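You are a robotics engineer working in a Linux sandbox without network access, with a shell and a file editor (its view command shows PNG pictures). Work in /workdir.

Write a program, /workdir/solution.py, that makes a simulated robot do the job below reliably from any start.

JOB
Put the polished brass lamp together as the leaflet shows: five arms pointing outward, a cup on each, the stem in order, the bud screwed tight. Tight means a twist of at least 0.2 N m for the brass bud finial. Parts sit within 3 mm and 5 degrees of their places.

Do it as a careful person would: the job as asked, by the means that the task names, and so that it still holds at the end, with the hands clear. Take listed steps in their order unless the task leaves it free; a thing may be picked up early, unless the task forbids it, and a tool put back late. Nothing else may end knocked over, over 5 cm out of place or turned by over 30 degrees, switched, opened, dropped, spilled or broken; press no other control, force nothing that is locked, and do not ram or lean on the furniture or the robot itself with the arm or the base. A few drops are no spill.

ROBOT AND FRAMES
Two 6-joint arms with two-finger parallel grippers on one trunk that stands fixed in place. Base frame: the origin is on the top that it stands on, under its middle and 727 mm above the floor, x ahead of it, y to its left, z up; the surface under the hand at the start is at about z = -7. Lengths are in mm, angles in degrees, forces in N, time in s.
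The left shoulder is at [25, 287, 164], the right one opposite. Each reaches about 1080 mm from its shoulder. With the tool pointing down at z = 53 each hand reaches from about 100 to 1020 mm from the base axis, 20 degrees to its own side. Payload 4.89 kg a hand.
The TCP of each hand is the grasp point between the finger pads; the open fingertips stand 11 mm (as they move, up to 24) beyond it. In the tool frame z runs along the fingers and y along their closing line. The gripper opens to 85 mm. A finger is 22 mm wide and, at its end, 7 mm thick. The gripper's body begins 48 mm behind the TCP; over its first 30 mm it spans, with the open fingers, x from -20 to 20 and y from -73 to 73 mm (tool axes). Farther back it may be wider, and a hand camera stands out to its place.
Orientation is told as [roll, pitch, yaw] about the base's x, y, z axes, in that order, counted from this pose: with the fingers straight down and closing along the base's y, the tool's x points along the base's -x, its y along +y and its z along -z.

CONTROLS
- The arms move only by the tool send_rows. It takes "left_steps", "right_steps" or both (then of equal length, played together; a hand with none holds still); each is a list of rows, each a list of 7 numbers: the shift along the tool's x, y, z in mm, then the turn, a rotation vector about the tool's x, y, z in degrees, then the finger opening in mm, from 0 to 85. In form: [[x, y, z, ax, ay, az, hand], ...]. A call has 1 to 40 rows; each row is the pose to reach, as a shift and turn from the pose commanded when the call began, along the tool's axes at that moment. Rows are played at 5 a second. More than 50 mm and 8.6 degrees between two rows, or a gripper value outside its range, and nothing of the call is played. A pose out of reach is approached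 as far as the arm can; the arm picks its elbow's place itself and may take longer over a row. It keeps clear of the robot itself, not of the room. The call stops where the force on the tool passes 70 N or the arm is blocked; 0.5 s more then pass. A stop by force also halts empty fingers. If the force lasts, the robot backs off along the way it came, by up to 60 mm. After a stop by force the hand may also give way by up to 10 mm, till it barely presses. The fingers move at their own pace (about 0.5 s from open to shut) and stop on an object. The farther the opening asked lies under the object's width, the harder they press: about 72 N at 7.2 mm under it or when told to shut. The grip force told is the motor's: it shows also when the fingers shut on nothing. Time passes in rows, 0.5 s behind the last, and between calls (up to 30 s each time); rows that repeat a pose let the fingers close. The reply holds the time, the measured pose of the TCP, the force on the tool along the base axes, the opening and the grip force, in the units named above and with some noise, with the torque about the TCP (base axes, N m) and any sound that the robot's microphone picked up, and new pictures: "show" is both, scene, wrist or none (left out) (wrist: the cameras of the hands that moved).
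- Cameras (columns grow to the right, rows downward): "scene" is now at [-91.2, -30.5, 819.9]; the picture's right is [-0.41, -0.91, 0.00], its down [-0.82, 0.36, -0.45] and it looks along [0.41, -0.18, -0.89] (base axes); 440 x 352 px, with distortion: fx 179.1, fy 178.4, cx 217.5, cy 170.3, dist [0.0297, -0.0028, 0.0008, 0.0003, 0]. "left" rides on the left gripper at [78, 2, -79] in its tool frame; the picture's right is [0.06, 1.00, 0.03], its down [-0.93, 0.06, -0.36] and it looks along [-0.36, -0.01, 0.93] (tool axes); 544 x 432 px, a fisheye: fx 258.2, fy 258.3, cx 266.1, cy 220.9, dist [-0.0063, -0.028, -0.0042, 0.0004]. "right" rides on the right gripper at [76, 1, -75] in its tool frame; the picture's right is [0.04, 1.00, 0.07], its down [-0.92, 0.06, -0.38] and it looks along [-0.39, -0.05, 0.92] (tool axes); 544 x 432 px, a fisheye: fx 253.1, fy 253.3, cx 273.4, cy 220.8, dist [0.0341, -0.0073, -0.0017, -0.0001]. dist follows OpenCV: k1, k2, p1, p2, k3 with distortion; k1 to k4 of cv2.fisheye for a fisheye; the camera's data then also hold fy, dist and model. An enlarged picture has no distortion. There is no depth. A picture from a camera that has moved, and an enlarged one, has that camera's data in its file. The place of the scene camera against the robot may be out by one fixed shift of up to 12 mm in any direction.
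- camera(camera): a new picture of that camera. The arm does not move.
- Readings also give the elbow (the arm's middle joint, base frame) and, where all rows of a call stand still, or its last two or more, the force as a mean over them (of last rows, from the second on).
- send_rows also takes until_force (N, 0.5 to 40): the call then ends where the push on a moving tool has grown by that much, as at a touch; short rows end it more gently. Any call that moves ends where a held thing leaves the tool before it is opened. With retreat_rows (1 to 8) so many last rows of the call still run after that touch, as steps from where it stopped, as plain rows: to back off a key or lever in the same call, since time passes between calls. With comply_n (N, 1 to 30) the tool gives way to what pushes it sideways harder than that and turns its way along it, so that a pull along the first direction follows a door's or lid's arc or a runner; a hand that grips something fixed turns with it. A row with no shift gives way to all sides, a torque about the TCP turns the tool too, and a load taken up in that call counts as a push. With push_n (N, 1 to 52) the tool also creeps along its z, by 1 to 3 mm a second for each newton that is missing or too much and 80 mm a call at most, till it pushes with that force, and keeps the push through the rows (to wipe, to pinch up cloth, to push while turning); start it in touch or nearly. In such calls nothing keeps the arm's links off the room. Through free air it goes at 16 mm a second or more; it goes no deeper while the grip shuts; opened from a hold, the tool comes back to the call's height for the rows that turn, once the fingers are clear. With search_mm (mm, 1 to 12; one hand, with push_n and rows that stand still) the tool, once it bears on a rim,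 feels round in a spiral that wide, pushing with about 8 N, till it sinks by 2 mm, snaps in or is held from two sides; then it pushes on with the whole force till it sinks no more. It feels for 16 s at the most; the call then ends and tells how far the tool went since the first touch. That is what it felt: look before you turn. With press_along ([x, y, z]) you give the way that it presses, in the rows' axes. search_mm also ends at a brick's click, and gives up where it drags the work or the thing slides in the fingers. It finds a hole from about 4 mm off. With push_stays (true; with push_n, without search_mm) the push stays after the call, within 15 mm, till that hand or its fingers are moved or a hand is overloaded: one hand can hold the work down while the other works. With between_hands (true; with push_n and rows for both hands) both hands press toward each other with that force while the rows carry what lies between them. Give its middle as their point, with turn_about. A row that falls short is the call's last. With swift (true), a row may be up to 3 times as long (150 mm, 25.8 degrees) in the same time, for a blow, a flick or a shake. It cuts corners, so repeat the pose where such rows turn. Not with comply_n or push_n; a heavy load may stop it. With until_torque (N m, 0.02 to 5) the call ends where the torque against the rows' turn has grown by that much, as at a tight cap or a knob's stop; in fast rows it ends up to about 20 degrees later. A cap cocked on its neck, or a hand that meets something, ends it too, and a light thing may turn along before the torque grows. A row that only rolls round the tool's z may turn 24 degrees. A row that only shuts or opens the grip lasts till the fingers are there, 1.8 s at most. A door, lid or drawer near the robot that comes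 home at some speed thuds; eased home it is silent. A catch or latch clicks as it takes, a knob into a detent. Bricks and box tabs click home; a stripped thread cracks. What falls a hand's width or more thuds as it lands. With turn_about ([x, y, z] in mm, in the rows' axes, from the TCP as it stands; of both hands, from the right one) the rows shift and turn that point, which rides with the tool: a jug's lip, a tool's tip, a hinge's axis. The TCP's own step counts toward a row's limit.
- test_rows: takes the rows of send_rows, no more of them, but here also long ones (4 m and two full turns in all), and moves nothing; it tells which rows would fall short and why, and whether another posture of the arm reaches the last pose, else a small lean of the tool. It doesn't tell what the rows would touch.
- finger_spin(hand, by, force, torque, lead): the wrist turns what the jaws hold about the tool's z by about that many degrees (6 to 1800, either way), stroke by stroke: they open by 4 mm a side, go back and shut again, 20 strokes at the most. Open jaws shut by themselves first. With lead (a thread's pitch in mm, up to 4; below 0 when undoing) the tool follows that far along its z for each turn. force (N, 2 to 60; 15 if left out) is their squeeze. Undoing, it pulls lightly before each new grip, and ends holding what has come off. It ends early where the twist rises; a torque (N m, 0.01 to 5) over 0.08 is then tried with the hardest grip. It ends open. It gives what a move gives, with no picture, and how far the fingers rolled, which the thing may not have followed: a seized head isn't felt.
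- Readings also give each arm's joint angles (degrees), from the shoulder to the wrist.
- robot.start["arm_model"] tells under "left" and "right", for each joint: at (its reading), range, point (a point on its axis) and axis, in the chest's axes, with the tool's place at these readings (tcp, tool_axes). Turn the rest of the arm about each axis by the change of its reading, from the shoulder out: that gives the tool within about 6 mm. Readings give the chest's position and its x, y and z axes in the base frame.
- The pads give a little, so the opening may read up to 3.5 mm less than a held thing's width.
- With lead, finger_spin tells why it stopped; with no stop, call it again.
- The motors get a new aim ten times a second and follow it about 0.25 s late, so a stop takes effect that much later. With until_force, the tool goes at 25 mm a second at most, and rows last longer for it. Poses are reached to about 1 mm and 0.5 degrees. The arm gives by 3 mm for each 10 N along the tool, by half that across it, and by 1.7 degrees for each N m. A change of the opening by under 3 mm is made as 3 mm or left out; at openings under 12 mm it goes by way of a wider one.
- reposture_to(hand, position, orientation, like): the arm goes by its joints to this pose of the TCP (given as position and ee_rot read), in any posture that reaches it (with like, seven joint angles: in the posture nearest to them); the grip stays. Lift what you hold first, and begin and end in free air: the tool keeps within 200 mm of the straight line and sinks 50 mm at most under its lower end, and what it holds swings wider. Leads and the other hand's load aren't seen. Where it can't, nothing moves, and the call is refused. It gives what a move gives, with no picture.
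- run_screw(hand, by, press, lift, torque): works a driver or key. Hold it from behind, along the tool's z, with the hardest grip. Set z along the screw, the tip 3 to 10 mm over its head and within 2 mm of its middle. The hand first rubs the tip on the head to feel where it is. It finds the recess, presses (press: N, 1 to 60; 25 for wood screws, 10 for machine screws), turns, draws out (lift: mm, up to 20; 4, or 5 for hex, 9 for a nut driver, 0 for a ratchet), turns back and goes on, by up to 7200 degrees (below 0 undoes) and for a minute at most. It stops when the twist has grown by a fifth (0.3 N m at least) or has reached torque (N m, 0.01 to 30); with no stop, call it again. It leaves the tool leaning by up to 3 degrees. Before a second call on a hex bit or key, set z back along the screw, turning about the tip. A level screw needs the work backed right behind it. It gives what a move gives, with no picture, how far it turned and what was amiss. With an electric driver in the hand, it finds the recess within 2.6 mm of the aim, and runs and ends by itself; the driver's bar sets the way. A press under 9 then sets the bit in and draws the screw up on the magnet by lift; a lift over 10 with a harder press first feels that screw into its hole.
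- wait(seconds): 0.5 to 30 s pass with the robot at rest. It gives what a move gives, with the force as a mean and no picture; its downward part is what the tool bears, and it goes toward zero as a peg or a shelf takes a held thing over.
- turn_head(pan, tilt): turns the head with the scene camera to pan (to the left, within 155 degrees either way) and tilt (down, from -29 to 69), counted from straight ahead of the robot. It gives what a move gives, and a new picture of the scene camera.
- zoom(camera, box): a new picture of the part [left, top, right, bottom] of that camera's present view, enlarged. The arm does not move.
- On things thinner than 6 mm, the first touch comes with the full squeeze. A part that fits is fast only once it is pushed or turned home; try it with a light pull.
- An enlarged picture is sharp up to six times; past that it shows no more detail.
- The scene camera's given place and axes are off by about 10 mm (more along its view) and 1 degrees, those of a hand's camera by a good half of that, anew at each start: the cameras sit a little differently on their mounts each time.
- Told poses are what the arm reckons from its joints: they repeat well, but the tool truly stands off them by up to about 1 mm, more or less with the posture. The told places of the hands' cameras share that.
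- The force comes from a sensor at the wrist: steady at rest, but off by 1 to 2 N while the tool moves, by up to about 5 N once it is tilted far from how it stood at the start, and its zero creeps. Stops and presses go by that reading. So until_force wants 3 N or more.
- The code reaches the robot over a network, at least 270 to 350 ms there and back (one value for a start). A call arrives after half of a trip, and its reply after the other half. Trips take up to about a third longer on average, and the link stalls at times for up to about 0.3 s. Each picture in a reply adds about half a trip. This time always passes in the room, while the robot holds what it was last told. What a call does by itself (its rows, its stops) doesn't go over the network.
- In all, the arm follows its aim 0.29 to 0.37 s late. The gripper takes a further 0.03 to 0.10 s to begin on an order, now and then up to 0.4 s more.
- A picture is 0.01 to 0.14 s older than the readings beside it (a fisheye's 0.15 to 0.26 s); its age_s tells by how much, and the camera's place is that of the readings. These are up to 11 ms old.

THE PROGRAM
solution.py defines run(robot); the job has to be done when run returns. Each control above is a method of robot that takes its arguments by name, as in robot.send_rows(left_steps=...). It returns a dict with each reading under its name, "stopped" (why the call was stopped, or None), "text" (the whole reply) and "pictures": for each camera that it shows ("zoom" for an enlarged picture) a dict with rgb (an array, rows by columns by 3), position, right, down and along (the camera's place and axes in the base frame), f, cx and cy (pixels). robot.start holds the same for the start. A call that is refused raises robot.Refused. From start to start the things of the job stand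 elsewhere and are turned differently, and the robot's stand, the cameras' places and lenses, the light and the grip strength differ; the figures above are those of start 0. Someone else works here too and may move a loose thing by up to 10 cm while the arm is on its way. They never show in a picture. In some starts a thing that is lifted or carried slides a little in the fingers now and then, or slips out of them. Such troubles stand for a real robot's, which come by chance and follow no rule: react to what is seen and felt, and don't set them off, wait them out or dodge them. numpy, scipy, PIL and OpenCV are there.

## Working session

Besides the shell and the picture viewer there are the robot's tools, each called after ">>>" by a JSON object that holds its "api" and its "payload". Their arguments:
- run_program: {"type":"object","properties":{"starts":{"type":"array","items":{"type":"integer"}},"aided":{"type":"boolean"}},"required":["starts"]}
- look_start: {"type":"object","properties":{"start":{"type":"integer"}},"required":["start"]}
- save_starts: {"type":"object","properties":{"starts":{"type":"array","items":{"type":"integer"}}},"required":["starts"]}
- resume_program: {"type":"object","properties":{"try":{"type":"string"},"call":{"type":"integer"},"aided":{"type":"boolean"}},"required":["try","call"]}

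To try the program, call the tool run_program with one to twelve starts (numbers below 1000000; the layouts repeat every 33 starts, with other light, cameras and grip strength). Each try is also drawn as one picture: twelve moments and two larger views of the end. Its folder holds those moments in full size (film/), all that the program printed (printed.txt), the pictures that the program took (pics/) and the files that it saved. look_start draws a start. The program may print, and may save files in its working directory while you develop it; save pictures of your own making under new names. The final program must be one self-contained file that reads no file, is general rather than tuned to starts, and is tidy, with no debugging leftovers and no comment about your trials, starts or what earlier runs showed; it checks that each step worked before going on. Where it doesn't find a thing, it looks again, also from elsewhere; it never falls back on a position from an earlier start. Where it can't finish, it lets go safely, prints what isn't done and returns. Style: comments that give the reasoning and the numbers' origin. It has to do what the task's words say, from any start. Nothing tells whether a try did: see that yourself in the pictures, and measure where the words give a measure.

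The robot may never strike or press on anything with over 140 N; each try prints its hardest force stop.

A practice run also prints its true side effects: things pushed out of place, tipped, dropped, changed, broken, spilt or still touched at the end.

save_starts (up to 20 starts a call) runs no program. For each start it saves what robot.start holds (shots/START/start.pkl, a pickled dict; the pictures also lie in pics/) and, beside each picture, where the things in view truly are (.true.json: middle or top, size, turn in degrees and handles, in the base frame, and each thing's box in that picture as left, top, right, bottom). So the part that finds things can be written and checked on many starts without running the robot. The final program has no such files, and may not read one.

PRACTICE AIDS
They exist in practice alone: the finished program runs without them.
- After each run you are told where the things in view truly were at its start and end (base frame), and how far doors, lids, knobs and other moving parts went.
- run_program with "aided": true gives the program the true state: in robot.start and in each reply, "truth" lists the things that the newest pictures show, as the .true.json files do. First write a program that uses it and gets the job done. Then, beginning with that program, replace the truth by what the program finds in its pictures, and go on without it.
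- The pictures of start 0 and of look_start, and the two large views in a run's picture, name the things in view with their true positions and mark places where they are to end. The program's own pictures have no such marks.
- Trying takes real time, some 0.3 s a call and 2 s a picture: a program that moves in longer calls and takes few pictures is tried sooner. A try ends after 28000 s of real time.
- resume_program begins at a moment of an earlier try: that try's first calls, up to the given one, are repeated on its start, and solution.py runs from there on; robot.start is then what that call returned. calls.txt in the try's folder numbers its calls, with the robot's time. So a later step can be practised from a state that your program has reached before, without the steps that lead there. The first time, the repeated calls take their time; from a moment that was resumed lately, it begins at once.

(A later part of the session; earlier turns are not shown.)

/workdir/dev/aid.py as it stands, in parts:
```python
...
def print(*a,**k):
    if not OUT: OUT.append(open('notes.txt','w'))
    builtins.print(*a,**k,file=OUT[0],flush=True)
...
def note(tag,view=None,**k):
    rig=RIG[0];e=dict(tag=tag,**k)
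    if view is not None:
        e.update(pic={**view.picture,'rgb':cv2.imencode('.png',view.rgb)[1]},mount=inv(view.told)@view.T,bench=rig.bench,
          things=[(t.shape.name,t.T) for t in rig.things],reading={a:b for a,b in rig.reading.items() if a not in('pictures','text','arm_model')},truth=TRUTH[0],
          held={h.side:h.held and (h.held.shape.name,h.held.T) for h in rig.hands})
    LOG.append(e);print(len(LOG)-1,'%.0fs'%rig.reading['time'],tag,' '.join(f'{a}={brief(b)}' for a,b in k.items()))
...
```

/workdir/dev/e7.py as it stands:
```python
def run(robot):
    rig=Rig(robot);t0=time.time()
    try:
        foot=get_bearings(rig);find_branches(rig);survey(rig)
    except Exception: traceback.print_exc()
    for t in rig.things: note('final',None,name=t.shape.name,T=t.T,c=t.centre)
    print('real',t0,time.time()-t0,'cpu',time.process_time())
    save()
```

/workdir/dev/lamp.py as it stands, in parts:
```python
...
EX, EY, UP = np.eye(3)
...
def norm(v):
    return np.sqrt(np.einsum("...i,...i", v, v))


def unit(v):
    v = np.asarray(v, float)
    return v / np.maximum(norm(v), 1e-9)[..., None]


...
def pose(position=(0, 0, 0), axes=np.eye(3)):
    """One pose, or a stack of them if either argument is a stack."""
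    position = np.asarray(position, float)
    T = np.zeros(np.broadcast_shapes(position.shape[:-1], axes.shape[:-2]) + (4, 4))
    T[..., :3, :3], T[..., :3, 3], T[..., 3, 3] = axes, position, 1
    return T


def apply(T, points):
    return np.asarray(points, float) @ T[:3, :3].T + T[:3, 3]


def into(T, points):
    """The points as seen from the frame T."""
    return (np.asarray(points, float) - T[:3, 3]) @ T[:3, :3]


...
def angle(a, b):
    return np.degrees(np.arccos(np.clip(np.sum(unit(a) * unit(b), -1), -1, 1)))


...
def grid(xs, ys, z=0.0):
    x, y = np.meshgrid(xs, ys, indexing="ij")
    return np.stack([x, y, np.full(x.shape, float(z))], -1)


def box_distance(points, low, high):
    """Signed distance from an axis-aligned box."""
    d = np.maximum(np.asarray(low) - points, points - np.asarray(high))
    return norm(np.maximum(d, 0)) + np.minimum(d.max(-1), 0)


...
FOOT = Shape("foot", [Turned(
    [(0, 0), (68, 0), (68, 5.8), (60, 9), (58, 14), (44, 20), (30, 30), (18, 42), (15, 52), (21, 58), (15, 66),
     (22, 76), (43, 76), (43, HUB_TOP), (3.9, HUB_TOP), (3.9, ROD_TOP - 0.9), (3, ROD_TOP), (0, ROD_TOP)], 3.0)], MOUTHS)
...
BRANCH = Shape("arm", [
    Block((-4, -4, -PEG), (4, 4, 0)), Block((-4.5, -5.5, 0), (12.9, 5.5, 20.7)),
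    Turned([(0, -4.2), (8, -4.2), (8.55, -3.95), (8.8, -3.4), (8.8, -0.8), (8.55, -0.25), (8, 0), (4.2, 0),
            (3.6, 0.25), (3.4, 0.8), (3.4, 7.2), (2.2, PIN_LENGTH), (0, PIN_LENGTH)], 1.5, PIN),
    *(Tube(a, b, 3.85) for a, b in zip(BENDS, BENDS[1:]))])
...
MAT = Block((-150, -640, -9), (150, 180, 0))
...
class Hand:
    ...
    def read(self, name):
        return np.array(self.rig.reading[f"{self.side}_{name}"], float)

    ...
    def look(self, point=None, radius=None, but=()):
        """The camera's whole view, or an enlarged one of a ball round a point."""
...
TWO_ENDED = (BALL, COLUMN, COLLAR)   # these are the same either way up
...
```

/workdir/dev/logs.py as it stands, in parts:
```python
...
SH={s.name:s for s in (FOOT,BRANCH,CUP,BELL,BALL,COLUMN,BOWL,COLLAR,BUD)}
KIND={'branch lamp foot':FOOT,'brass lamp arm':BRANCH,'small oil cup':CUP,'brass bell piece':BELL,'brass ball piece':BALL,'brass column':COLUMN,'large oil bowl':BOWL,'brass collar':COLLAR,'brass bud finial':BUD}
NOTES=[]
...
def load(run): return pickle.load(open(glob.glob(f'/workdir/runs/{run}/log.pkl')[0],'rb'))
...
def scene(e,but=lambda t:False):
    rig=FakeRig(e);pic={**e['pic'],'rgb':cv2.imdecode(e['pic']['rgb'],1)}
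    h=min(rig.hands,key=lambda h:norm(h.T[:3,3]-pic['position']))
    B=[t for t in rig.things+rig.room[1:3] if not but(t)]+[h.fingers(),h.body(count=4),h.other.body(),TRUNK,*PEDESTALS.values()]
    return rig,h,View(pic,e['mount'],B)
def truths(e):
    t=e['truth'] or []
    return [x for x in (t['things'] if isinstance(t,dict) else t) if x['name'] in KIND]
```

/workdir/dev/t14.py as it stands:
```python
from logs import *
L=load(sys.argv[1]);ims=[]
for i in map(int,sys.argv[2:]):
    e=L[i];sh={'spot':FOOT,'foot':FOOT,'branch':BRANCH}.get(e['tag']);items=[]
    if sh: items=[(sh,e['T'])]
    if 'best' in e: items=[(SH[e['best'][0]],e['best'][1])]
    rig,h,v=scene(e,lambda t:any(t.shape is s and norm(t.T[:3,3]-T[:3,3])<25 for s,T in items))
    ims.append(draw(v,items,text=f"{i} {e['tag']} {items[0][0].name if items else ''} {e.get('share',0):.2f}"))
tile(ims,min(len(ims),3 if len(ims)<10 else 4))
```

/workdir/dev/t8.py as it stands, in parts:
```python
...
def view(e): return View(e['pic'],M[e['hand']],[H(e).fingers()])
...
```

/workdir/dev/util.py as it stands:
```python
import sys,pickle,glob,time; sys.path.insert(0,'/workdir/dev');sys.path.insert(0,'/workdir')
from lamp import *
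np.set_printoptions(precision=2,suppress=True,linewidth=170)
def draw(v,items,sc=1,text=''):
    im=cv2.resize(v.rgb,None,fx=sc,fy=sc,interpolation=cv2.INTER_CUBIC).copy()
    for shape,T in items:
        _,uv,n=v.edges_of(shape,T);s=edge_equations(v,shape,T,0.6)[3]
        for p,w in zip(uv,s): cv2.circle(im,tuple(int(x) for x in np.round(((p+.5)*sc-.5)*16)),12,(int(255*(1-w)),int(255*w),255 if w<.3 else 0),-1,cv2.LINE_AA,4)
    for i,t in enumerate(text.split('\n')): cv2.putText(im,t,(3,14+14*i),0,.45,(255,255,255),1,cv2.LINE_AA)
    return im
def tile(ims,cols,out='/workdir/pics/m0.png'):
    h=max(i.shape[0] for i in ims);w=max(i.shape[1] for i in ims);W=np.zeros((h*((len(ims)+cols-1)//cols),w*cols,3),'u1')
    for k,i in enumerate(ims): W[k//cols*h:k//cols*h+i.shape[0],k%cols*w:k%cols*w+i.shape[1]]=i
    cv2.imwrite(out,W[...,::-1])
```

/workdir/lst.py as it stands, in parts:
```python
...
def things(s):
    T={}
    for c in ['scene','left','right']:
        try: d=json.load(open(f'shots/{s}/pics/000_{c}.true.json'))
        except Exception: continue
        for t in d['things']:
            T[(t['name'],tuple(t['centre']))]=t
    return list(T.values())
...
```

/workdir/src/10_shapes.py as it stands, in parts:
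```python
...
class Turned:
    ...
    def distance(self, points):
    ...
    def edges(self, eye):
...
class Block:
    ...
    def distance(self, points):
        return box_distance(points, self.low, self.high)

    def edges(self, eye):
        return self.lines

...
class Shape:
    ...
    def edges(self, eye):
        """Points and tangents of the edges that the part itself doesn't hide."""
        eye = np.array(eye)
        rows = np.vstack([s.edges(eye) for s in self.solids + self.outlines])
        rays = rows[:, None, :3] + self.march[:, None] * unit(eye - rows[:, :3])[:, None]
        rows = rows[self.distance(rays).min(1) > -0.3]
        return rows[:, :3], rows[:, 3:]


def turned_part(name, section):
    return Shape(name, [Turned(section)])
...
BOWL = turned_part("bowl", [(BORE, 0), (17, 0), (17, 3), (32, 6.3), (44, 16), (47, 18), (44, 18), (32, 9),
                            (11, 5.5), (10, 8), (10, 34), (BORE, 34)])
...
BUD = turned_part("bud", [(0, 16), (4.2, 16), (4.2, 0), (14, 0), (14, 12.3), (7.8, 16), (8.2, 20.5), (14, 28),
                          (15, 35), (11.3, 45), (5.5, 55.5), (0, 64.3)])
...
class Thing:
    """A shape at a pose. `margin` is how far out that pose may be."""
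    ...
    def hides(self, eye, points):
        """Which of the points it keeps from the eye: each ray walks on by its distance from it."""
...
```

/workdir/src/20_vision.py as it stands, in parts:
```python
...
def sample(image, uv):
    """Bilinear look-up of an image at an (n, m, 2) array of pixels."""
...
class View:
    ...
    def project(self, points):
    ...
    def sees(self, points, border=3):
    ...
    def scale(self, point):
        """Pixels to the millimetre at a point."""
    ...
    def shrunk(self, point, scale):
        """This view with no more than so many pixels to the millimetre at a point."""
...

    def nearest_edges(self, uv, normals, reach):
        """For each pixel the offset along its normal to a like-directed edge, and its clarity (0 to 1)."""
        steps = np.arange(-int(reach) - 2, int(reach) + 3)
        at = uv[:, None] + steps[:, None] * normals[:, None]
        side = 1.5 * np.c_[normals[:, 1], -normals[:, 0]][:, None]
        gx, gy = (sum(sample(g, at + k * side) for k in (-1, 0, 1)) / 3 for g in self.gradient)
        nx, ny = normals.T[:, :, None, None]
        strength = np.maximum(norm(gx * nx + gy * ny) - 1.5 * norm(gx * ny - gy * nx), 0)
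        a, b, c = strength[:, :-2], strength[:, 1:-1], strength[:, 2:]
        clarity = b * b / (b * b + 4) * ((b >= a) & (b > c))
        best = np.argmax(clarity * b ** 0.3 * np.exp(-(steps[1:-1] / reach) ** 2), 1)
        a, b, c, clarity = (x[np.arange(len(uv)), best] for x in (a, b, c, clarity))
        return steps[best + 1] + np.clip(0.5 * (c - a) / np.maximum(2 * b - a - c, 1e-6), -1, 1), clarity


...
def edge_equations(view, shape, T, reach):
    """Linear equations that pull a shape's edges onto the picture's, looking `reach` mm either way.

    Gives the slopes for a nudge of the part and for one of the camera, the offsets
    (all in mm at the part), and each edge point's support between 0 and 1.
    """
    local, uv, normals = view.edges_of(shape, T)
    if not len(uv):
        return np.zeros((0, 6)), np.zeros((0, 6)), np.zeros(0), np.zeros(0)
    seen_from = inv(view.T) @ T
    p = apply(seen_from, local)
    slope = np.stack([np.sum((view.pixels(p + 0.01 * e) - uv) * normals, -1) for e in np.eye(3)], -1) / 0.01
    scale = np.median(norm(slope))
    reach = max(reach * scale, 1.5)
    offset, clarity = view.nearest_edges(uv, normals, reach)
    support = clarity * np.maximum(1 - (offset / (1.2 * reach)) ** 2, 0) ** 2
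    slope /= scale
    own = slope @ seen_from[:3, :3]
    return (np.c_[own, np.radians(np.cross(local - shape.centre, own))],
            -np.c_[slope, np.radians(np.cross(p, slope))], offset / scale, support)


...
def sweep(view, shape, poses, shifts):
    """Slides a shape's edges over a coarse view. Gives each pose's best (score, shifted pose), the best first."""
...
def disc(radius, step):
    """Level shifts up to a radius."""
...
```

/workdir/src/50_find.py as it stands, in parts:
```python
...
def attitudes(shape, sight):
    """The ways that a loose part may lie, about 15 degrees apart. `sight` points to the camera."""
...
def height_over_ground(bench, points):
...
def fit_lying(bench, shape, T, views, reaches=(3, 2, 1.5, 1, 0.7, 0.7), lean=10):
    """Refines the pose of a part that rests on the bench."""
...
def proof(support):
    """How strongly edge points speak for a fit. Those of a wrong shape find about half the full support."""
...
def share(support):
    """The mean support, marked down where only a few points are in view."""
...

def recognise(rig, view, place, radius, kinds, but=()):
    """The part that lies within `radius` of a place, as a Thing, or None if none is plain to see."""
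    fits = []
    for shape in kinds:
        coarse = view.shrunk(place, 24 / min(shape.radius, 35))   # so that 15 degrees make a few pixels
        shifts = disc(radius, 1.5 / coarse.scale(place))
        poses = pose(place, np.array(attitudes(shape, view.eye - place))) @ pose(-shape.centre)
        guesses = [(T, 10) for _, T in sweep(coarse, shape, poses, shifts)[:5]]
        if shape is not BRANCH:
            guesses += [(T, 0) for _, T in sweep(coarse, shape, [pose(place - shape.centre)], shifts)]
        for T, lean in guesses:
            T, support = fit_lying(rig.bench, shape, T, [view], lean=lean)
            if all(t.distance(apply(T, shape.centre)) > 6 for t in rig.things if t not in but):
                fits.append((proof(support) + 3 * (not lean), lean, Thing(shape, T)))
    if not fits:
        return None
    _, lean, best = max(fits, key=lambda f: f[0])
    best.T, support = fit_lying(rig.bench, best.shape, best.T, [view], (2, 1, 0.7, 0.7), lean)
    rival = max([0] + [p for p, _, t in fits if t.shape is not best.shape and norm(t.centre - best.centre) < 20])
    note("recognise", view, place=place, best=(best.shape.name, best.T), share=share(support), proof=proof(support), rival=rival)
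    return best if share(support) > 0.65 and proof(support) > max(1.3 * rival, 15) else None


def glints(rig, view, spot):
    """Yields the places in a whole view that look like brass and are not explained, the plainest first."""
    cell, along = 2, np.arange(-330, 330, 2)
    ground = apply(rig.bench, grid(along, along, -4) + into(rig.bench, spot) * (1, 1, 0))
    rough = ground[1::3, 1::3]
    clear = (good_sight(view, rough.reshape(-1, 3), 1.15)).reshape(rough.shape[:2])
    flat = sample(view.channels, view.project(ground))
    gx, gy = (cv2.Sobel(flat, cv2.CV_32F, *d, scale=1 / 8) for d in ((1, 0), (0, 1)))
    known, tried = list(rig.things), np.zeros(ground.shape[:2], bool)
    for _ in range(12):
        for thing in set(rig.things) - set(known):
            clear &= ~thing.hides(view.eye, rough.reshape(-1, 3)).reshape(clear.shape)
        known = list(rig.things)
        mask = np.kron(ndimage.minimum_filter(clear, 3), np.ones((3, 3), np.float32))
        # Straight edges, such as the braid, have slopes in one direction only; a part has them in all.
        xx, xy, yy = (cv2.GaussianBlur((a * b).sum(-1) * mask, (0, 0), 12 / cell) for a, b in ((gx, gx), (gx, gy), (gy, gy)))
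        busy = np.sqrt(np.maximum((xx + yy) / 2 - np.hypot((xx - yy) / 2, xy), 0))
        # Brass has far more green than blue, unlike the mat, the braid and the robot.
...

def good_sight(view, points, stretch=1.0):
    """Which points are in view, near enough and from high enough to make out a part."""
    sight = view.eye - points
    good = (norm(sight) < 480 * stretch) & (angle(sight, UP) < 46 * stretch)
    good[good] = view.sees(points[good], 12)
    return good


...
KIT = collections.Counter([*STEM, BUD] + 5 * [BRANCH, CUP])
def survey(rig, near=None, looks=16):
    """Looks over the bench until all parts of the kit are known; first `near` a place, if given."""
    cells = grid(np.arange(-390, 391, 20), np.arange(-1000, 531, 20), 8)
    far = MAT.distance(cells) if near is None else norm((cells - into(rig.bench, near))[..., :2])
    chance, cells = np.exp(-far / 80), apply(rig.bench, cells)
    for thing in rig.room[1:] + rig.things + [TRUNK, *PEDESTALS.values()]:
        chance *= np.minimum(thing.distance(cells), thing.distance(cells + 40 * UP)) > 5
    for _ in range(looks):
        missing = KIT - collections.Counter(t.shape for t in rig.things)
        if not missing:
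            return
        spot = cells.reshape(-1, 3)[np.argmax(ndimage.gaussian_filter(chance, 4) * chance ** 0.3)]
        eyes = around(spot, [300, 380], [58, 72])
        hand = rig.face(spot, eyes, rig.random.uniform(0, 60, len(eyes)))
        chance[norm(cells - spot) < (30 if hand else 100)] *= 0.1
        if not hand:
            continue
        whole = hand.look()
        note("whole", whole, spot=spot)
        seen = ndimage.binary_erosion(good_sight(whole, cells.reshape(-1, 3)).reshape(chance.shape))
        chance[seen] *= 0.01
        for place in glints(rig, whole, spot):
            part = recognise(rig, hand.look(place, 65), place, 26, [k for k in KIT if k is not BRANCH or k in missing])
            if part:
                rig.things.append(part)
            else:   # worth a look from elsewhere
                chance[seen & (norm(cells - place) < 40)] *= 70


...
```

```bash
cd /workdir; tail -qn1 runs/013*/notes.txt; cat > dev/t16.py <<'E'
from logs import *
for r in sorted(glob.glob(f'runs/{sys.argv[1]}_*')):
    L=load(r[5:]);TT={}
    for e in L:
        if 'truth' in e:
            for t in truths(e): TT[t['name'],tuple(np.round(np.array(t['centre'])/8))]=t
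    F=[e for e in L if e['tag']=='final'];out=[];used=set();errs=[]
    for t in TT.values():
        c=[(norm(f['c']-t['centre']),i) for i,f in enumerate(F) if f['name']==KIND[t['name']].name]
        if not c or min(c)[0]>8: out.append('MISS %s %s t%d'%(KIND[t['name']].name,t['centre'],t['tilt']));continue
        d,i=min(c);used.add(i);ti=angle(F[i]['T'][:3,2],UP);errs.append(d)
        if KIND[t['name']] in TWO_ENDED: ti=min(ti,180-ti)
        if d>2.5 or abs(ti-t['tilt'])>4: out.append('off %s %.1f t%d/%d'%(F[i]['name'],d,ti,t['tilt']))
    out+=['FALSE %s %s t%d'%(f['name'],f['c'].round(),angle(f['T'][:3,2],UP)) for i,f in enumerate(F) if i not in used]
    c=collections.Counter(e['tag'] for e in L)
    print(r,'wholes',c['whole'],'zooms',c['recognise'],'err %.1f'%np.mean(errs),out if c['recognise']>3 else '')
E
python3 dev/t16.py 013; grep -h -E "calibrated|bench|spot T" runs/013*/notes.txt | cut -c1-120; grep -h recognise runs/013_start20/notes.txt | cut -c1-150
```

```text
real 1799049458.0797608 24.224448442459106 cpu 4.550977554
real 1799049458.335523 128.00289249420166 cpu 35.132000279
real 1799049444.8150897 61.93868112564087 cpu 11.884455234
real 1799049442.6400995 596.0057692527771 cpu 267.155902982
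real 1799049456.1547554 127.39800310134888 cpu 35.942876374
real 1799049443.535331 285.49109172821045 cpu 109.273075933
real 1799049455.9295967 746.1151964664459 cpu 347.963276115
real 1799049442.7213302 20.894577741622925 cpu 4.382844638
runs/013_start11 wholes 0 zooms 0 err 1.0 
runs/013_start127 wholes 3 zooms 15 err 0.7 ['FALSE bud [ 440. -351.   19.] t87']
runs/013_start14 wholes 1 zooms 3 err 1.3 
runs/013_start16 wholes 16 zooms 143 err 1.2 ['MISS cup [77.0, 217.0, 10.0] t63', 'MISS cup [204.0, 211.0, 17.0] t0', 'MISS cup [374.0, 303.0, 17.0] t0', 'MISS cup [287.0, 276.0, 17.0] t0', 'MISS ball [322.0, 204.0, 18.0] t0', 'FALSE bud [208. -96.  18.] t88']
runs/013_start20 wholes 2 zooms 16 err 1.0 ['FALSE bud [ 286. -259.   20.] t88']
runs/013_start219 wholes 7 zooms 52 err 1.1 ['FALSE bud [ 285. -190.   23.] t88']
runs/013_start30 wholes 16 zooms 176 err 1.6 ['MISS cup [74.0, 187.0, 5.0] t0', 'MISS cup [313.0, -28.0, 14.0] t0', 'MISS cup [351.0, 184.0, 14.0] t0', 'MISS bell [270.0, 202.0, 14.0] t0', 'MISS ball [334.0, 245.0, 15.0] t0', 'FALSE bud [ 318. -340.   15.] t88', 'FALSE cup [ 472. -518.   16.] t64', 'FALSE cup [ 498. -363.   15.] t116']
runs/013_start6 wholes 0 zooms 0 err 1.2 
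0 7s spot T=[487.5 488.0 0.2 t0.0 h0.0] share=0.851
5 26s calibrated side=left T=[483.5 484.6 6.1 t0.0 h-4.0] mount=[-1.6 -3.6 -7.3 t0.2 h-0.2] share=0.835
6 26s bench T=[553.0 602.6 6.1 t0.0 h-30.2] braid=0.644
0 5s spot T=[342.6 27.7 2.2 t0.0 h0.0] share=0.86
5 33s calibrated side=right T=[340.7 19.3 3.9 t0.0 h-38.4] mount=[1.1 -4.7 -5.7 t0.8 h-0.1] share=0.823
6 33s bench T=[322.6 233.7 3.9 t0.0 h1.0] braid=0.832
11 58s calibrated side=left T=[340.8 19.2 4.3 t0.0 h-38.4] mount=[2.5 -2.0 -5.0 t0.3 h-0.1] share=0.827
0 5s spot T=[365.0 -160.9 3.0 t0.0 h0.0] share=0.754
5 27s calibrated side=right T=[359.0 -159.7 5.7 t0.0 h-19.5] mount=[-2.7 -3.5 -3.8 t0.3 h0.2] share=0.748
6 27s bench T=[329.2 81.2 5.7 t0.0 h8.0] braid=0.646
11 48s calibrated side=left T=[358.8 -159.4 5.3 t0.0 h-19.6] mount=[1.0 3.2 11.3 t0.3 h-0.3] share=0.72
0 5s spot T=[305.0 -57.9 8.6 t0.0 h0.0] share=0.801
5 27s calibrated side=right T=[311.8 -58.0 3.5 t0.0 h-12.5] mount=[7.2 -0.5 1.7 t0.5 h0.5] share=0.754
6 27s bench T=[278.0 109.3 3.5 t0.0 h12.2] braid=0.702
11 48s calibrated side=left T=[310.9 -58.3 3.7 t0.0 h-12.2] mount=[-1.1 -4.2 3.6 t0.2 h0.0] share=0.685
0 7s spot T=[309.7 -47.5 11.2 t0.0 h0.0] share=0.848
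5 30s calibrated side=right T=[309.5 -52.5 5.2 t0.0 h32.3] mount=[1.1 4.6 7.0 t0.2 h-0.5] share=0.841
6 30s bench T=[329.5 190.8 5.2 t0.0 h-1.7] braid=0.648
11 52s calibrated side=left T=[310.0 -51.6 5.1 t0.0 h32.4] mount=[3.8 1.7 0.7 t0.2 h-0.6] share=0.764
0 5s spot T=[165.0 15.4 5.8 t0.0 h0.0] share=0.753
5 28s calibrated side=right T=[166.8 17.6 7.7 t0.0 h12.7] mount=[-2.3 1.9 -3.5 t0.4 h0.7] share=0.691
6 28s bench T=[269.5 188.0 7.7 t0.0 h6.0] braid=0.717
11 57s calibrated side=left T=[167.6 17.3 7.5 t0.0 h12.9] mount=[1.7 -4.3 -3.3 t0.5 h-0.1] share=0.729
0 5s spot T=[219.7 -148.9 0.0 t0.0 h0.0] share=0.796
5 33s calibrated side=right T=[224.3 -141.8 0.3 t0.0 h-36.7] mount=[2.3 -1.0 -3.4 t0.4 h0.5] share=0.774
6 33s bench T=[292.9 78.0 0.3 t0.0 h5.8] braid=0.748
11 52s calibrated side=left T=[223.3 -140.6 0.1 t0.0 h-36.4] mount=[-0.5 -1.4 -1.9 t0.3 h0.2] share=0.746
0 5s spot T=[259.2 515.0 -1.2 t0.0 h0.0] share=0.824
5 20s calibrated side=left T=[262.2 510.9 1.5 t0.0 h-11.0] mount=[-2.7 3.4 -0.3 t0.4 h-0.0] share=0.827
6 20s bench T=[417.2 738.6 1.5 t0.0 h-14.2] braid=0.551
19 62s recognise place=[376.04 -266.95 19.15] best=collar [377.7 -267.9 5.2 t0.0 h-0.0] share=0.797 proof=32.2 rival=0
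21 62s recognise place=[375.54 -407.87 19.15] best=bowl [372.5 -402.8 5.2 t0.0 h-0.0] share=0.837 proof=87 rival=0
23 62s recognise place=[486.93 -111.17 10.15] best=ball [486.3 -109.8 -1.9 t10.9 h58.8] share=0.848 proof=35.2 rival=6.25
25 62s recognise place=[287.87 -285.20 19.15] best=bud [290.5 -288.8 18.9 t88.2 h-176.4] share=0.838 proof=45.8 rival=0
27 62s recognise place=[195.23 -387.13 19.15] best=bell [204.7 -382.9 5.2 t0.0 h-0.0] share=0.866 proof=62.9 rival=0
29 62s recognise place=[144.70 -254.98 10.15] best=column [95.2 -252.2 11.2 t90.1 h-93.1] share=0.81 proof=77 rival=0
32 78s recognise place=[270.92 115.18 19.15] best=cup [274.7 103.5 5.2 t0.0 h-0.0] share=0.849 proof=63.6 rival=25.2
34 78s recognise place=[319.62 284.06 19.15] best=cup [311.7 281.9 5.2 t0.0 h-0.0] share=0.828 proof=71 rival=34.3
36 78s recognise place=[204.86 404.07 10.15] best=cup [207.3 385.2 6.1 t63.7 h112.9] share=0.747 proof=45.6 rival=0
38 78s recognise place=[412.02 334.24 19.15] best=cup [418.5 349.1 5.2 t0.0 h0.0] share=0.769 proof=62 rival=9.57
40 78s recognise place=[327.32 350.08 19.15] best=cup [329.9 363.1 5.2 t0.0 h0.0] share=0.796 proof=67.7 rival=11
42 78s recognise place=[463.60 349.70 19.15] best=cup [473.7 347.5 14.0 t58.6 h53.8] share=0.477 proof=-0.793 rival=0
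44 78s recognise place=[202.44 352.00 19.15] best=collar [217.7 361.4 15.8 t51.9 h111.5] share=0.49 proof=1.35 rival=0
46 78s recognise place=[470.87 380.37 10.15] best=cup [473.9 354.9 13.9 t58.5 h55.9] share=0.445 proof=-5.45 rival=0
48 78s recognise place=[489.91 366.16 10.15] best=bowl [467.1 321.6 27.4 t59.5 h54.7] share=0.561 proof=17.1 rival=0
50 78s recognise place=[184.58 377.43 10.15] best=collar [208.7 375.3 24.3 t128.0 h113.7] share=0.506 proof=3.21 rival=0
```

```bash
cd /workdir && cat > dev/t17.py <<'E'
from logs import *
for r in sorted(glob.glob(f'runs/{sys.argv[1]}_*')):
    L=load(r[5:]);C=[t['centre'] for e in L if 'truth' in e for t in truths(e) if KIND[t['name']] not in(FOOT,BRANCH)]+[e['c'] for e in L if e['tag']=='final' and e['name']=='bud']
    tr=[];fa=[]
    for i,e in enumerate(L):
        if e['tag']=='recognise':
            g=L[i-1];c=apply(e['best'][1],SH[e['best'][0]].centre);ok=norm(np.array(C)-c).min()<5
            (tr if ok else fa).append((g['score'],g['yellow'],e['share'],e['proof'],e['rival'],norm(np.array(C)-e['place']).min(),i))
    if tr:
        tr=np.array(tr);print(r,'TRUE min',tr.min(0)[:4],'max',tr.max(0)[4:6])
    if fa:
        fa=np.array(fa);print('   FALSE score',np.percentile(fa[:,0],[50,90,100]),'yellow',np.percentile(fa[:,1],[50,90,100]),'worst',[tuple(map(float,x.round(2))) for x in fa[np.argsort(-fa[:,2])[:2],2:]],'near',[tuple(map(float,x.round(2))) for x in fa[fa[:,5]<26,2:]])
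E
python3 dev/t17.py 013; grep -E "whole" runs/013_start30/notes.txt | head -5
```

```text
runs/013_start127 TRUE min [ 0.03  0.44  0.64 26.84] max [34.25 42.87]
   FALSE score [0.1 0.1 0.1] yellow [0.79 0.79 0.79] worst [(0.42, -4.26, 0.0, 112.31, 46.0), (0.33, -11.21, 0.0, 51.32, 29.0)] near []
runs/013_start14 TRUE min [ 0.1   0.78  0.76 42.91] max [ 2.13 19.66]
runs/013_start16 TRUE min [ 0.06  0.58  0.69 34.26] max [ 8.15 35.57]
   FALSE score [0.03 0.07 0.08] yellow [0.58 0.78 0.8 ] worst [(0.48, -1.28, 0.0, 388.71, 251.0), (0.48, -1.3, 0.0, 386.82, 268.0)] near []
runs/013_start20 TRUE min [ 0.06  0.56  0.75 32.23] max [34.3  26.09]
   FALSE score [0.03 0.05 0.05] yellow [0.46 0.49 0.49] worst [(0.56, 17.08, 0.0, 74.58, 48.0), (0.51, 3.21, 0.0, 29.17, 50.0)] near []
runs/013_start219 TRUE min [ 0.07  0.74  0.59 17.2 ] max [31.63 28.28]
   FALSE score [0.03 0.06 0.07] yellow [0.51 0.55 0.66] worst [(0.6, 8.23, 1.82, 135.27, 80.0), (0.58, 11.16, 0.0, 41.52, 123.0)] near []
runs/013_start30 TRUE min [ 0.06  0.6   0.78 30.07] max [38.54 21.37]
   FALSE score [0.03 0.08 0.1 ] yellow [0.63 0.71 0.73] worst [(0.82, 24.5, 5.69, 150.29, 66.0), (0.66, 16.06, 1.87, 129.16, 58.0)] near []
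17 64s whole spot=[348.91 -378.66 8.31]
42 94s whole spot=[227.65 -571.78 8.31]
67 128s whole spot=[225.65 -551.88 8.31]
88 154s whole spot=[225.65 -551.88 8.31]
113 185s whole spot=[225.65 -551.88 8.31]
```

```bash
cd /workdir && python3 dev/t14.py 013_start30 42 58 66 && cp pics/m0.png pics/m1.png && python3 dev/t14.py 013_start219 80 123 $(grep -E "share=0.59" runs/013_start219/notes.txt | grep recog | head -1 | cut -d' ' -f1) && python3 -c "
import cv2,numpy as np
cv2.imwrite('pics/m0.png',np.vstack([cv2.imread('pics/m1.png'),cv2.imread('pics/m0.png')]))"
```

```text
(no output)
```

View /workdir/pics/m0.png

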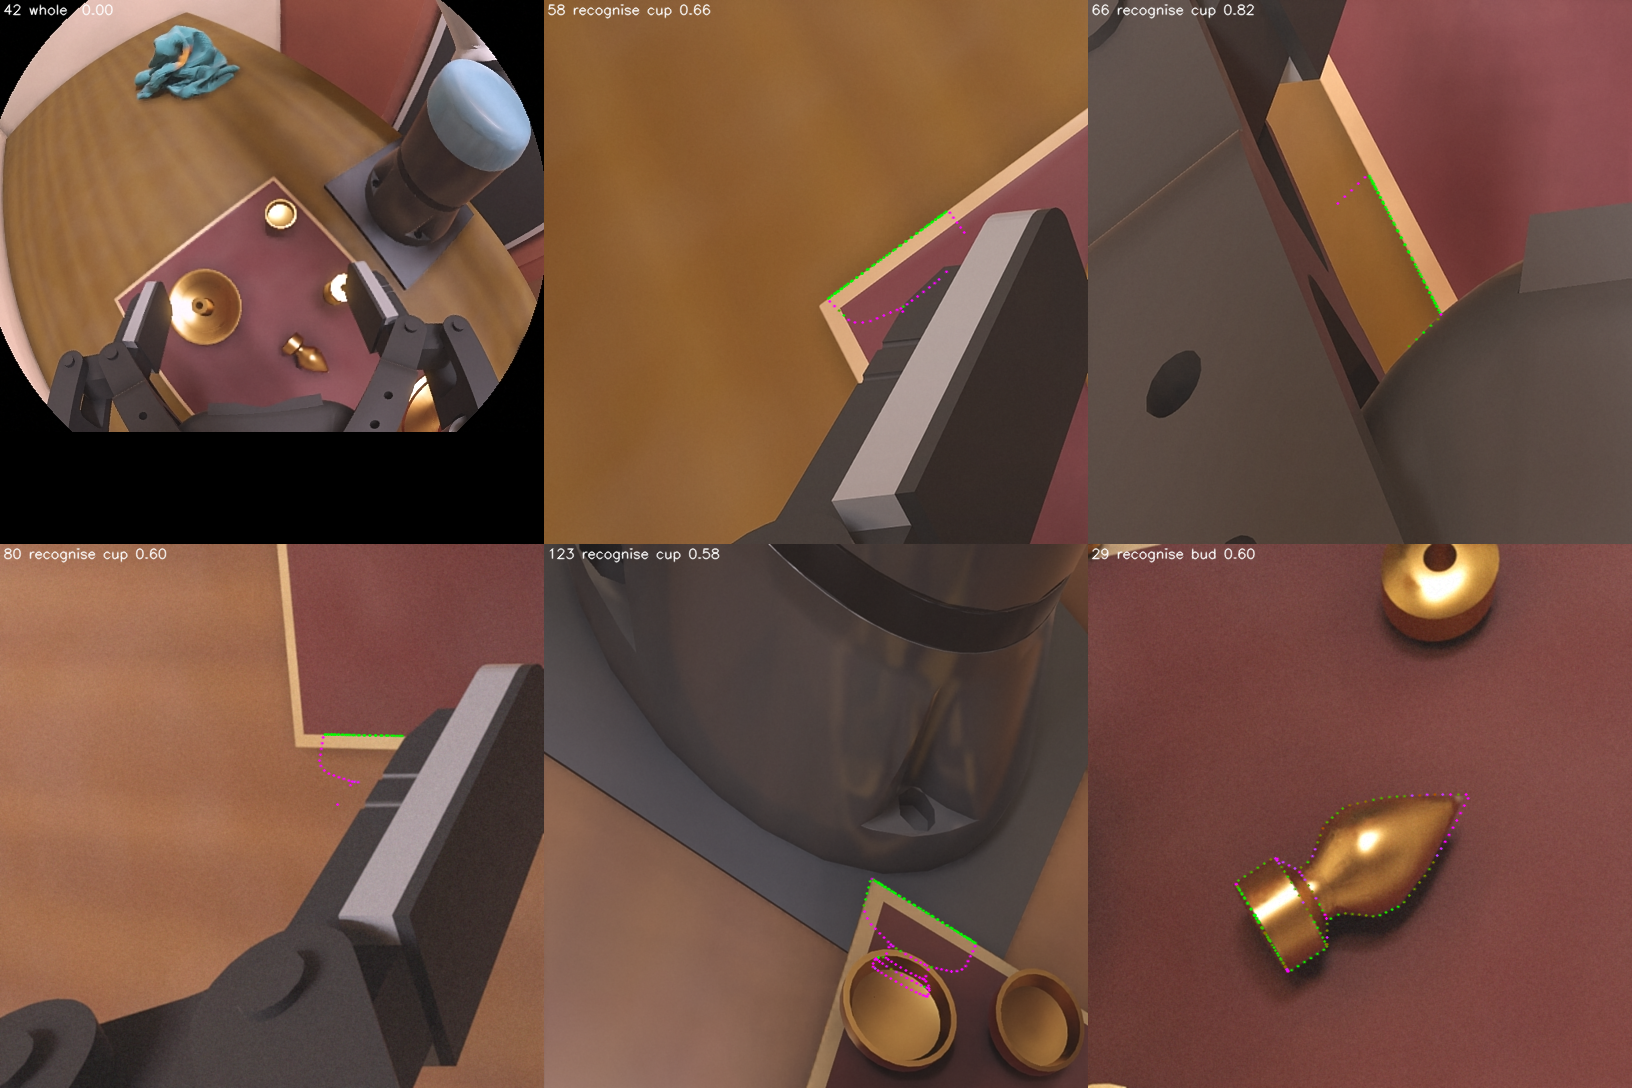

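```bash
cd /workdir && python3 - <<'E'
p='src/10_shapes.py';s=open(p).read()
s=s.replace('''        rows = rows[self.distance(rays).min(1) > -0.3]
''','''        rows = rows[self.distance(rays).min(1) > -0.3]
        # Rings seen edge on fall on one line, which must count only once.
        seen_at = unit(rows[:, :3] - eye) * norm(self.centre - eye)
        rows = rows[np.sort(np.unique((seen_at / 1.3).round(), axis=0, return_index=True)[1])]
''')
open(p,'w').write(s)
p='src/20_vision.py';s=open(p).read()
s=s.replace('''    def nearest_edges(self, uv, normals, reach):''','''    def nearest_edges(self, uv, normals, reach, length):''')
s=s.replace('''        side = 1.5 * np.c_[normals[:, 1], -normals[:, 0]][:, None]
        gx, gy = (sum(sample(g, at + k * side) for k in (-1, 0, 1)) / 3 for g in self.gradient)''','''        side = length / 4 * np.c_[normals[:, 1], -normals[:, 0]][:, None]
        gx, gy = (sum(sample(g, at + k * side) for k in range(-2, 3)) / 5 for g in self.gradient)''')
s=s.replace("view.nearest_edges(uv, normals, reach)","view.nearest_edges(uv, normals, reach, np.clip(2 * scale, 4, 10))")
s=s.replace("(b * b + 4)","(b * b + 2.5)")
open(p,'w').write(s)
p='src/50_find.py';s=open(p).read()
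a=s.index('def recognise(');b=s.index('def good_sight(')
s=s[:a]+'''def recognise(rig, view, place, radius, kinds, but=()):
    """The part that lies within `radius` of a place, as a Thing, or None if none is plain to see."""
    fits = []
    for shape in kinds:
        coarse = view.shrunk(place, 24 / min(shape.radius, 35))   # so that 15 degrees make a few pixels
        shifts = disc(radius, 1.5 / coarse.scale(place))
        poses = pose(place, np.array(attitudes(shape, view.eye - place))) @ pose(-shape.centre)
        guesses = [(T, 10) for score, T in sweep(coarse, shape, poses, shifts)[:5] if score > 0.3]
        if shape is not BRANCH:
            guesses += [(T, 0) for _, T in sweep(coarse, shape, [pose(place - shape.centre)], shifts)]
        for T, lean in guesses:
            T, support = fit_lying(rig.bench, shape, T, [view], lean=lean)
            if all(t.distance(apply(T, shape.centre)) > 6 for t in rig.things if t not in but):
                fits.append((proof(support) + 3 * (not lean), lean, Thing(shape, T)))
    if not fits:
        return None
    _, lean, best = max(fits, key=lambda f: f[0])
    best.T, support = fit_lying(rig.bench, best.shape, best.T, [view], (2, 1, 0.7, 0.7), lean)
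    rival = max([0] + [p for p, _, t in fits if t.shape is not best.shape and norm(t.centre - best.centre) < 20])
    in_view = view.part_in_view(best.shape, best.T)
    note("recognise", view, place=place, best=(best.shape.name, best.T), share=share(support), proof=proof(support), rival=rival, in_view=in_view)
    return best if share(support) > 0.64 and proof(support) > max(1.3 * rival, 15) and in_view > 0.65 else None


def glints(rig, view, spot):
    """Yields the places in a whole view that look like brass and are not explained, the plainest first."""
    cell, along = 2, np.arange(-330, 330, 2)
    plan = grid(along, along, -3) + into(rig.bench, spot) * (1, 1, 0)
    ground = apply(rig.bench, plan)
    rough = ground[1::3, 1::3]
    clear = good_sight(view, rough.reshape(-1, 3), 1.15).reshape(rough.shape[:2])
    off_braid = np.abs(box_distance(plan[..., :2], MAT.low[:2], MAT.high[:2]) + 1) > 10
    flat = sample(view.channels, view.project(ground))
    gx, gy = (cv2.Sobel(flat, cv2.CV_32F, *d, scale=1 / 8) for d in ((1, 0), (0, 1)))
    known, tried = list(rig.things), np.zeros(ground.shape[:2], bool)
    for _ in range(10):
        for thing in set(rig.things) - set(known):
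            clear &= ~thing.hides(view.eye, rough.reshape(-1, 3)).reshape(clear.shape)
        known = list(rig.things)
        mask = np.kron(ndimage.minimum_filter(clear, 5), np.ones((3, 3), np.float32))
        # A straight edge has slopes in one direction only; a part has them in all.
        xx, xy, yy = (cv2.GaussianBlur((a * b).sum(-1) * mask * off_braid, (0, 0), 12 / cell)
                      for a, b in ((gx, gx), (gx, gy), (gy, gy)))
        busy = np.sqrt(np.maximum((xx + yy) / 2 - np.hypot((xx - yy) / 2, xy), 0))
        # Brass has far more green than blue, unlike the mat, the braid and the robot.
        yellow = ndimage.maximum_filter(cv2.blur(flat[..., 2] * mask, (3, 3)), 15)
        score = busy * np.clip(4 * yellow - 1.2, 0, 1) * mask * ~tried
        peak = np.unravel_index(score.argmax(), score.shape)
        if score[peak] < 0.025:
            return
        tried |= norm(ground - ground[peak]) < 30
        sight = view.eye - ground[peak]
        note("glint", None, score=score[peak], busy=busy[peak], yellow=yellow[peak])
        yield ground[peak] + sight / sight[2] * (14 - height_over_ground(rig.bench, ground[peak]))


'''+s[b:]
s=s.replace('''        chance[seen] *= 0.01
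''','''        left = np.where(seen, 0.01, 1)
''').replace('''                chance[seen & (norm(cells - place) < 40)] *= 70
''','''                left[norm(cells - place) < 40] = 0.5
        chance *= left
''').replace("hand.look(place, 65), place, 26,","hand.look(place, 70), place, 32,")
open(p,'w').write(s)
p='src/20_vision.py';s=open(p).read()
s=s.replace('''    def nearest_edges(''','''    def part_in_view(self, shape, T):
        """How much of the shape's outline is neither hidden nor outside the picture."""
        return self.sees(apply(T, shape.edges(tuple(into(T, self.eye).round()))[0])).mean()

    def nearest_edges(''')
open(p,'w').write(s)
E
sh build.sh dev/aid.py dev/e7.py; cat > dev/t18.py <<'E'
from logs import *
for r in sorted(glob.glob(f'runs/{sys.argv[1]}_*')):
    L=load(r[5:]);F=[Thing(SH[e['name']],e['T']) for e in L if e['tag']=='final' and e['name'] not in('foot','arm')]
    C=np.array([t['centre'] for e in L if 'truth' in e for t in truths(e)])
    F=[f for f in F if f.shape is BUD or norm(C-f.centre).min()<6]
    tr=[];fa=[];miss=[];n=0
    for i,e in enumerate(L):
        if e['tag']!='whole': continue
        n+=1
        if n>7: break
        e['things']=[t for t in e['things'] if t[0] in('foot','arm')];rig,h,v=scene(e);todo=list(F)
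        for p in glints(rig,v,e['spot']):
            sc=NOTES[-1]['score'];t=min(todo,key=lambda t:norm(t.centre-p),default=None)
            if t and norm(t.centre-p)<34+10*(t.shape is BOWL): todo.remove(t);rig.things.append(t);tr.append(sc)
            else: fa.append((i,round(float(sc),3),tuple(into(rig.bench,p)[:2].astype(int).tolist())))
        miss+=[(i,t.shape.name) for t in todo if good_sight(v,t.centre+disc(20,20)).all() and abs(into(rig.bench,t.centre)-into(rig.bench,e['spot'])).max()<330]
    if n: print(r,n,'true',np.sort(tr)[:4],'miss',miss,'false',len(fa),sorted(fa,key=lambda x:-x[1])[:6])
E
python3 dev/t18.py 013 & cat > dev/t19.py <<'E'
from logs import *
for r in sorted(glob.glob(f'runs/{sys.argv[1]}_*')):
    L=load(r[5:]);C=[(KIND[t['name']].name,t['centre']) for e in L if 'truth' in e for t in truths(e)]+[('bud',e['c']) for e in L if e['tag']=='final' and e['name']=='bud']
    tr=[];fa=[]
    for i,e in enumerate(L):
        if e['tag']=='recognise' and e['share']>.47:
            rig,h,v=scene(e);recognise(rig,v,e['place'],32,[k for k in KIT if k is not BRANCH]);n=NOTES[-1]
            c=apply(n['best'][1],SH[n['best'][0]].centre);ok=any(k==n['best'][0] and norm(p-c)<5 for k,p in C)
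            (tr if ok else fa).append((round(n['share'],2),round(n['proof']),round(n['rival']),round(n['in_view'],2),i))
    f=lambda X:[tuple(map(float,x)) for x in X]
    if tr: print(r,len(tr),'true',f(sorted(tr)[:3]),'false',f(sorted(fa)[-3:]))
E
python3 dev/t19.py 013; wait
```

```text
runs/013_start127 3 true [0.04 0.04 0.07 0.07] miss [(34, 'cup')] false 1 [(17, 0.108, (-77, -657))]
runs/013_start14 1 true [0.06 0.1  0.12] miss [] false 6 [(18, 0.069, (112, -581)), (18, 0.056, (103, -173)), (18, 0.053, (112, -610)), (18, 0.036, (122, -645)), (18, 0.032, (-229, -377)), (18, 0.026, (78, -188))]
runs/013_start16 8 true [0.06 0.07 0.07 0.07] miss [] false 6 [(139, 0.035, (-410, -746)), (42, 0.034, (-410, -744)), (101, 0.034, (-410, -746)), (61, 0.033, (-410, -744)), (84, 0.033, (-410, -744)), (122, 0.033, (-410, -746))]
runs/013_start20 2 true [0.06 0.07 0.09 0.1 ] miss [] false 0 []
runs/013_start219 7 true [0.05 0.07 0.07 0.07] miss [] false 2 [(17, 0.027, (319, -506)), (100, 0.027, (247, -148))]
runs/013_start30 8 true [0.06 0.07 0.09 0.09] miss [] false 10 [(88, 0.039, (178, -549)), (138, 0.038, (178, -551)), (67, 0.033, (188, -553)), (161, 0.032, (188, -551)), (113, 0.03, (188, -551)), (161, 0.03, (131, -615))]
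runs/013_start127 11 true [(0.82, 34.0, 0.0, 1.0, 33.0), (0.82, 75.0, 0.0, 1.0, 31.0), (0.83, 34.0, 0.0, 1.0, 25.0)] false [(0.78, 18.0, 11.0, 0.91, 44.0)]
runs/013_start14 3 true [(0.76, 41.0, 4.0, 1.0, 20.0), (0.78, 55.0, 0.0, 1.0, 24.0), (0.79, 71.0, 0.0, 1.0, 22.0)] false []
runs/013_start16 6 true [(0.75, 53.0, 6.0, 1.0, 27.0), (0.76, 55.0, 0.0, 1.0, 23.0), (0.77, 63.0, 0.0, 0.93, 25.0)] false [(0.38, -10.0, 0.0, 1.0, 308.0), (0.39, -9.0, 0.0, 1.0, 251.0), (0.43, -5.0, 0.0, 1.0, 217.0)]
runs/013_start20 11 true [(0.77, 29.0, 4.0, 1.0, 19.0), (0.77, 44.0, 6.0, 1.0, 36.0), (0.81, 67.0, 12.0, 1.0, 38.0)] false [(0.47, -1.0, 0.0, 1.0, 42.0), (0.5, 2.0, 0.0, 1.0, 44.0), (0.51, 4.0, 0.0, 1.0, 50.0)]
runs/013_start219 15 true [(0.7, 30.0, 0.0, 1.0, 35.0), (0.72, 32.0, 0.0, 1.0, 39.0), (0.74, 34.0, 0.0, 1.0, 29.0)] false [(0.37, -6.0, 0.0, 1.0, 33.0), (0.47, 1.0, 0.0, 0.35, 80.0), (0.5, 3.0, 0.0, 0.91, 123.0)]
runs/013_start30 6 true [(0.77, 27.0, 2.0, 1.0, 21.0), (0.81, 42.0, 0.0, 1.0, 25.0), (0.81, 44.0, 3.0, 1.0, 19.0)] false [(0.64, 8.0, 4.0, 0.41, 60.0), (0.76, 14.0, 3.0, 0.36, 66.0), (0.76, 14.0, 3.0, 0.38, 48.0)]
```

```bash
cd /workdir && sed -n 18,53p runs/013_start127/notes.txt | cut -c1-140 | grep -v glint; python3 dev/t14.py 013_start127 17 34 44 && cp pics/m0.png pics/m1.png && python3 dev/t14.py 013_start30 88 161 113 && python3 -c "
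import cv2,numpy as np
a=cv2.imread('pics/m1.png');b=cv2.imread('pics/m0.png');cv2.imwrite('pics/m0.png',np.vstack([a,b]))"
```

```text
17 67s whole spot=[340.98 -246.04 11.95]
19 67s recognise place=[416.09 -352.01 17.95] best=bud [409.8 -347.3 17.7 t87.9 h-91.0] share=0.87 proof=49.5 rival=0
21 67s recognise place=[222.38 -235.13 17.95] best=cup [229.7 -246.2 3.9 t0.0 h0.0] share=0.855 proof=78.4 rival=21.9
23 67s recognise place=[263.42 -420.11 8.95] best=column [287.5 -392.2 3.9 t0.0 h0.0] share=0.821 proof=73.2 rival=0
25 67s recognise place=[490.39 -88.34 8.95] best=ball [482.8 -82.0 3.8 t46.6 h49.4] share=0.842 proof=36.1 rival=2.76
27 67s recognise place=[477.49 -317.11 17.95] best=ball [467.1 -282.5 20.8 t79.9 h-57.2] share=0.321 proof=-12.2 rival=0
29 67s recognise place=[475.68 -213.80 17.95] best=ball [465.9 -247.6 22.2 t86.9 h39.1] share=0.333 proof=-11.2 rival=0
31 67s recognise place=[476.60 -266.39 17.95] best=bowl [473.6 -264.9 4.1 t0.3 h-58.9] share=0.833 proof=78.8 rival=0
33 67s recognise place=[182.19 11.02 8.95] best=collar [183.2 20.9 3.9 t0.0 h-0.0] share=0.829 proof=37 rival=0
34 88s whole spot=[290.87 333.17 11.95]
36 88s recognise place=[325.65 391.06 17.95] best=bell [328.6 396.6 3.9 t0.0 h0.0] share=0.845 proof=60.1 rival=4.9
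38 88s recognise place=[248.08 389.71 17.95] best=cup [254.2 384.5 4.0 t0.0 h-0.0] share=0.84 proof=76.6 rival=30.1
40 88s recognise place=[370.29 327.50 17.95] best=cup [369.1 316.1 4.0 t0.0 h-0.0] share=0.839 proof=73.6 rival=34.3
42 88s recognise place=[156.92 307.89 8.95] best=cup [159.6 324.2 4.8 t62.6 h131.1] share=0.802 proof=45.1 rival=4.84
44 88s recognise place=[209.12 127.86 17.95] best=cup [213.5 99.1 4.8 t3.5 h-152.0] share=0.642 proof=26.8 rival=9.11
46 88s recognise place=[450.52 393.24 17.95] best=ball [459.9 387.7 14.8 t63.5 h60.0] share=0.418 proof=-4.26 rival=0
47 104s whole spot=[215.77 51.82 11.95]
49 104s recognise place=[205.40 97.22 17.95] best=cup [211.5 99.2 4.0 t0.0 h-0.0] share=0.842 proof=74.4 rival=13.9
50 104s final name=foot T=[340.8 19.2 4.3 t0.0 h-38.4] c=[340.81 19.15 137.60]
51 104s final name=arm T=[213.4 191.4 38.9 t2.1 h91.3] c=[212.33 230.87 42.50]
52 104s final name=arm T=[269.3 192.7 38.9 t2.1 h91.3] c=[268.34 232.17 42.47]
```

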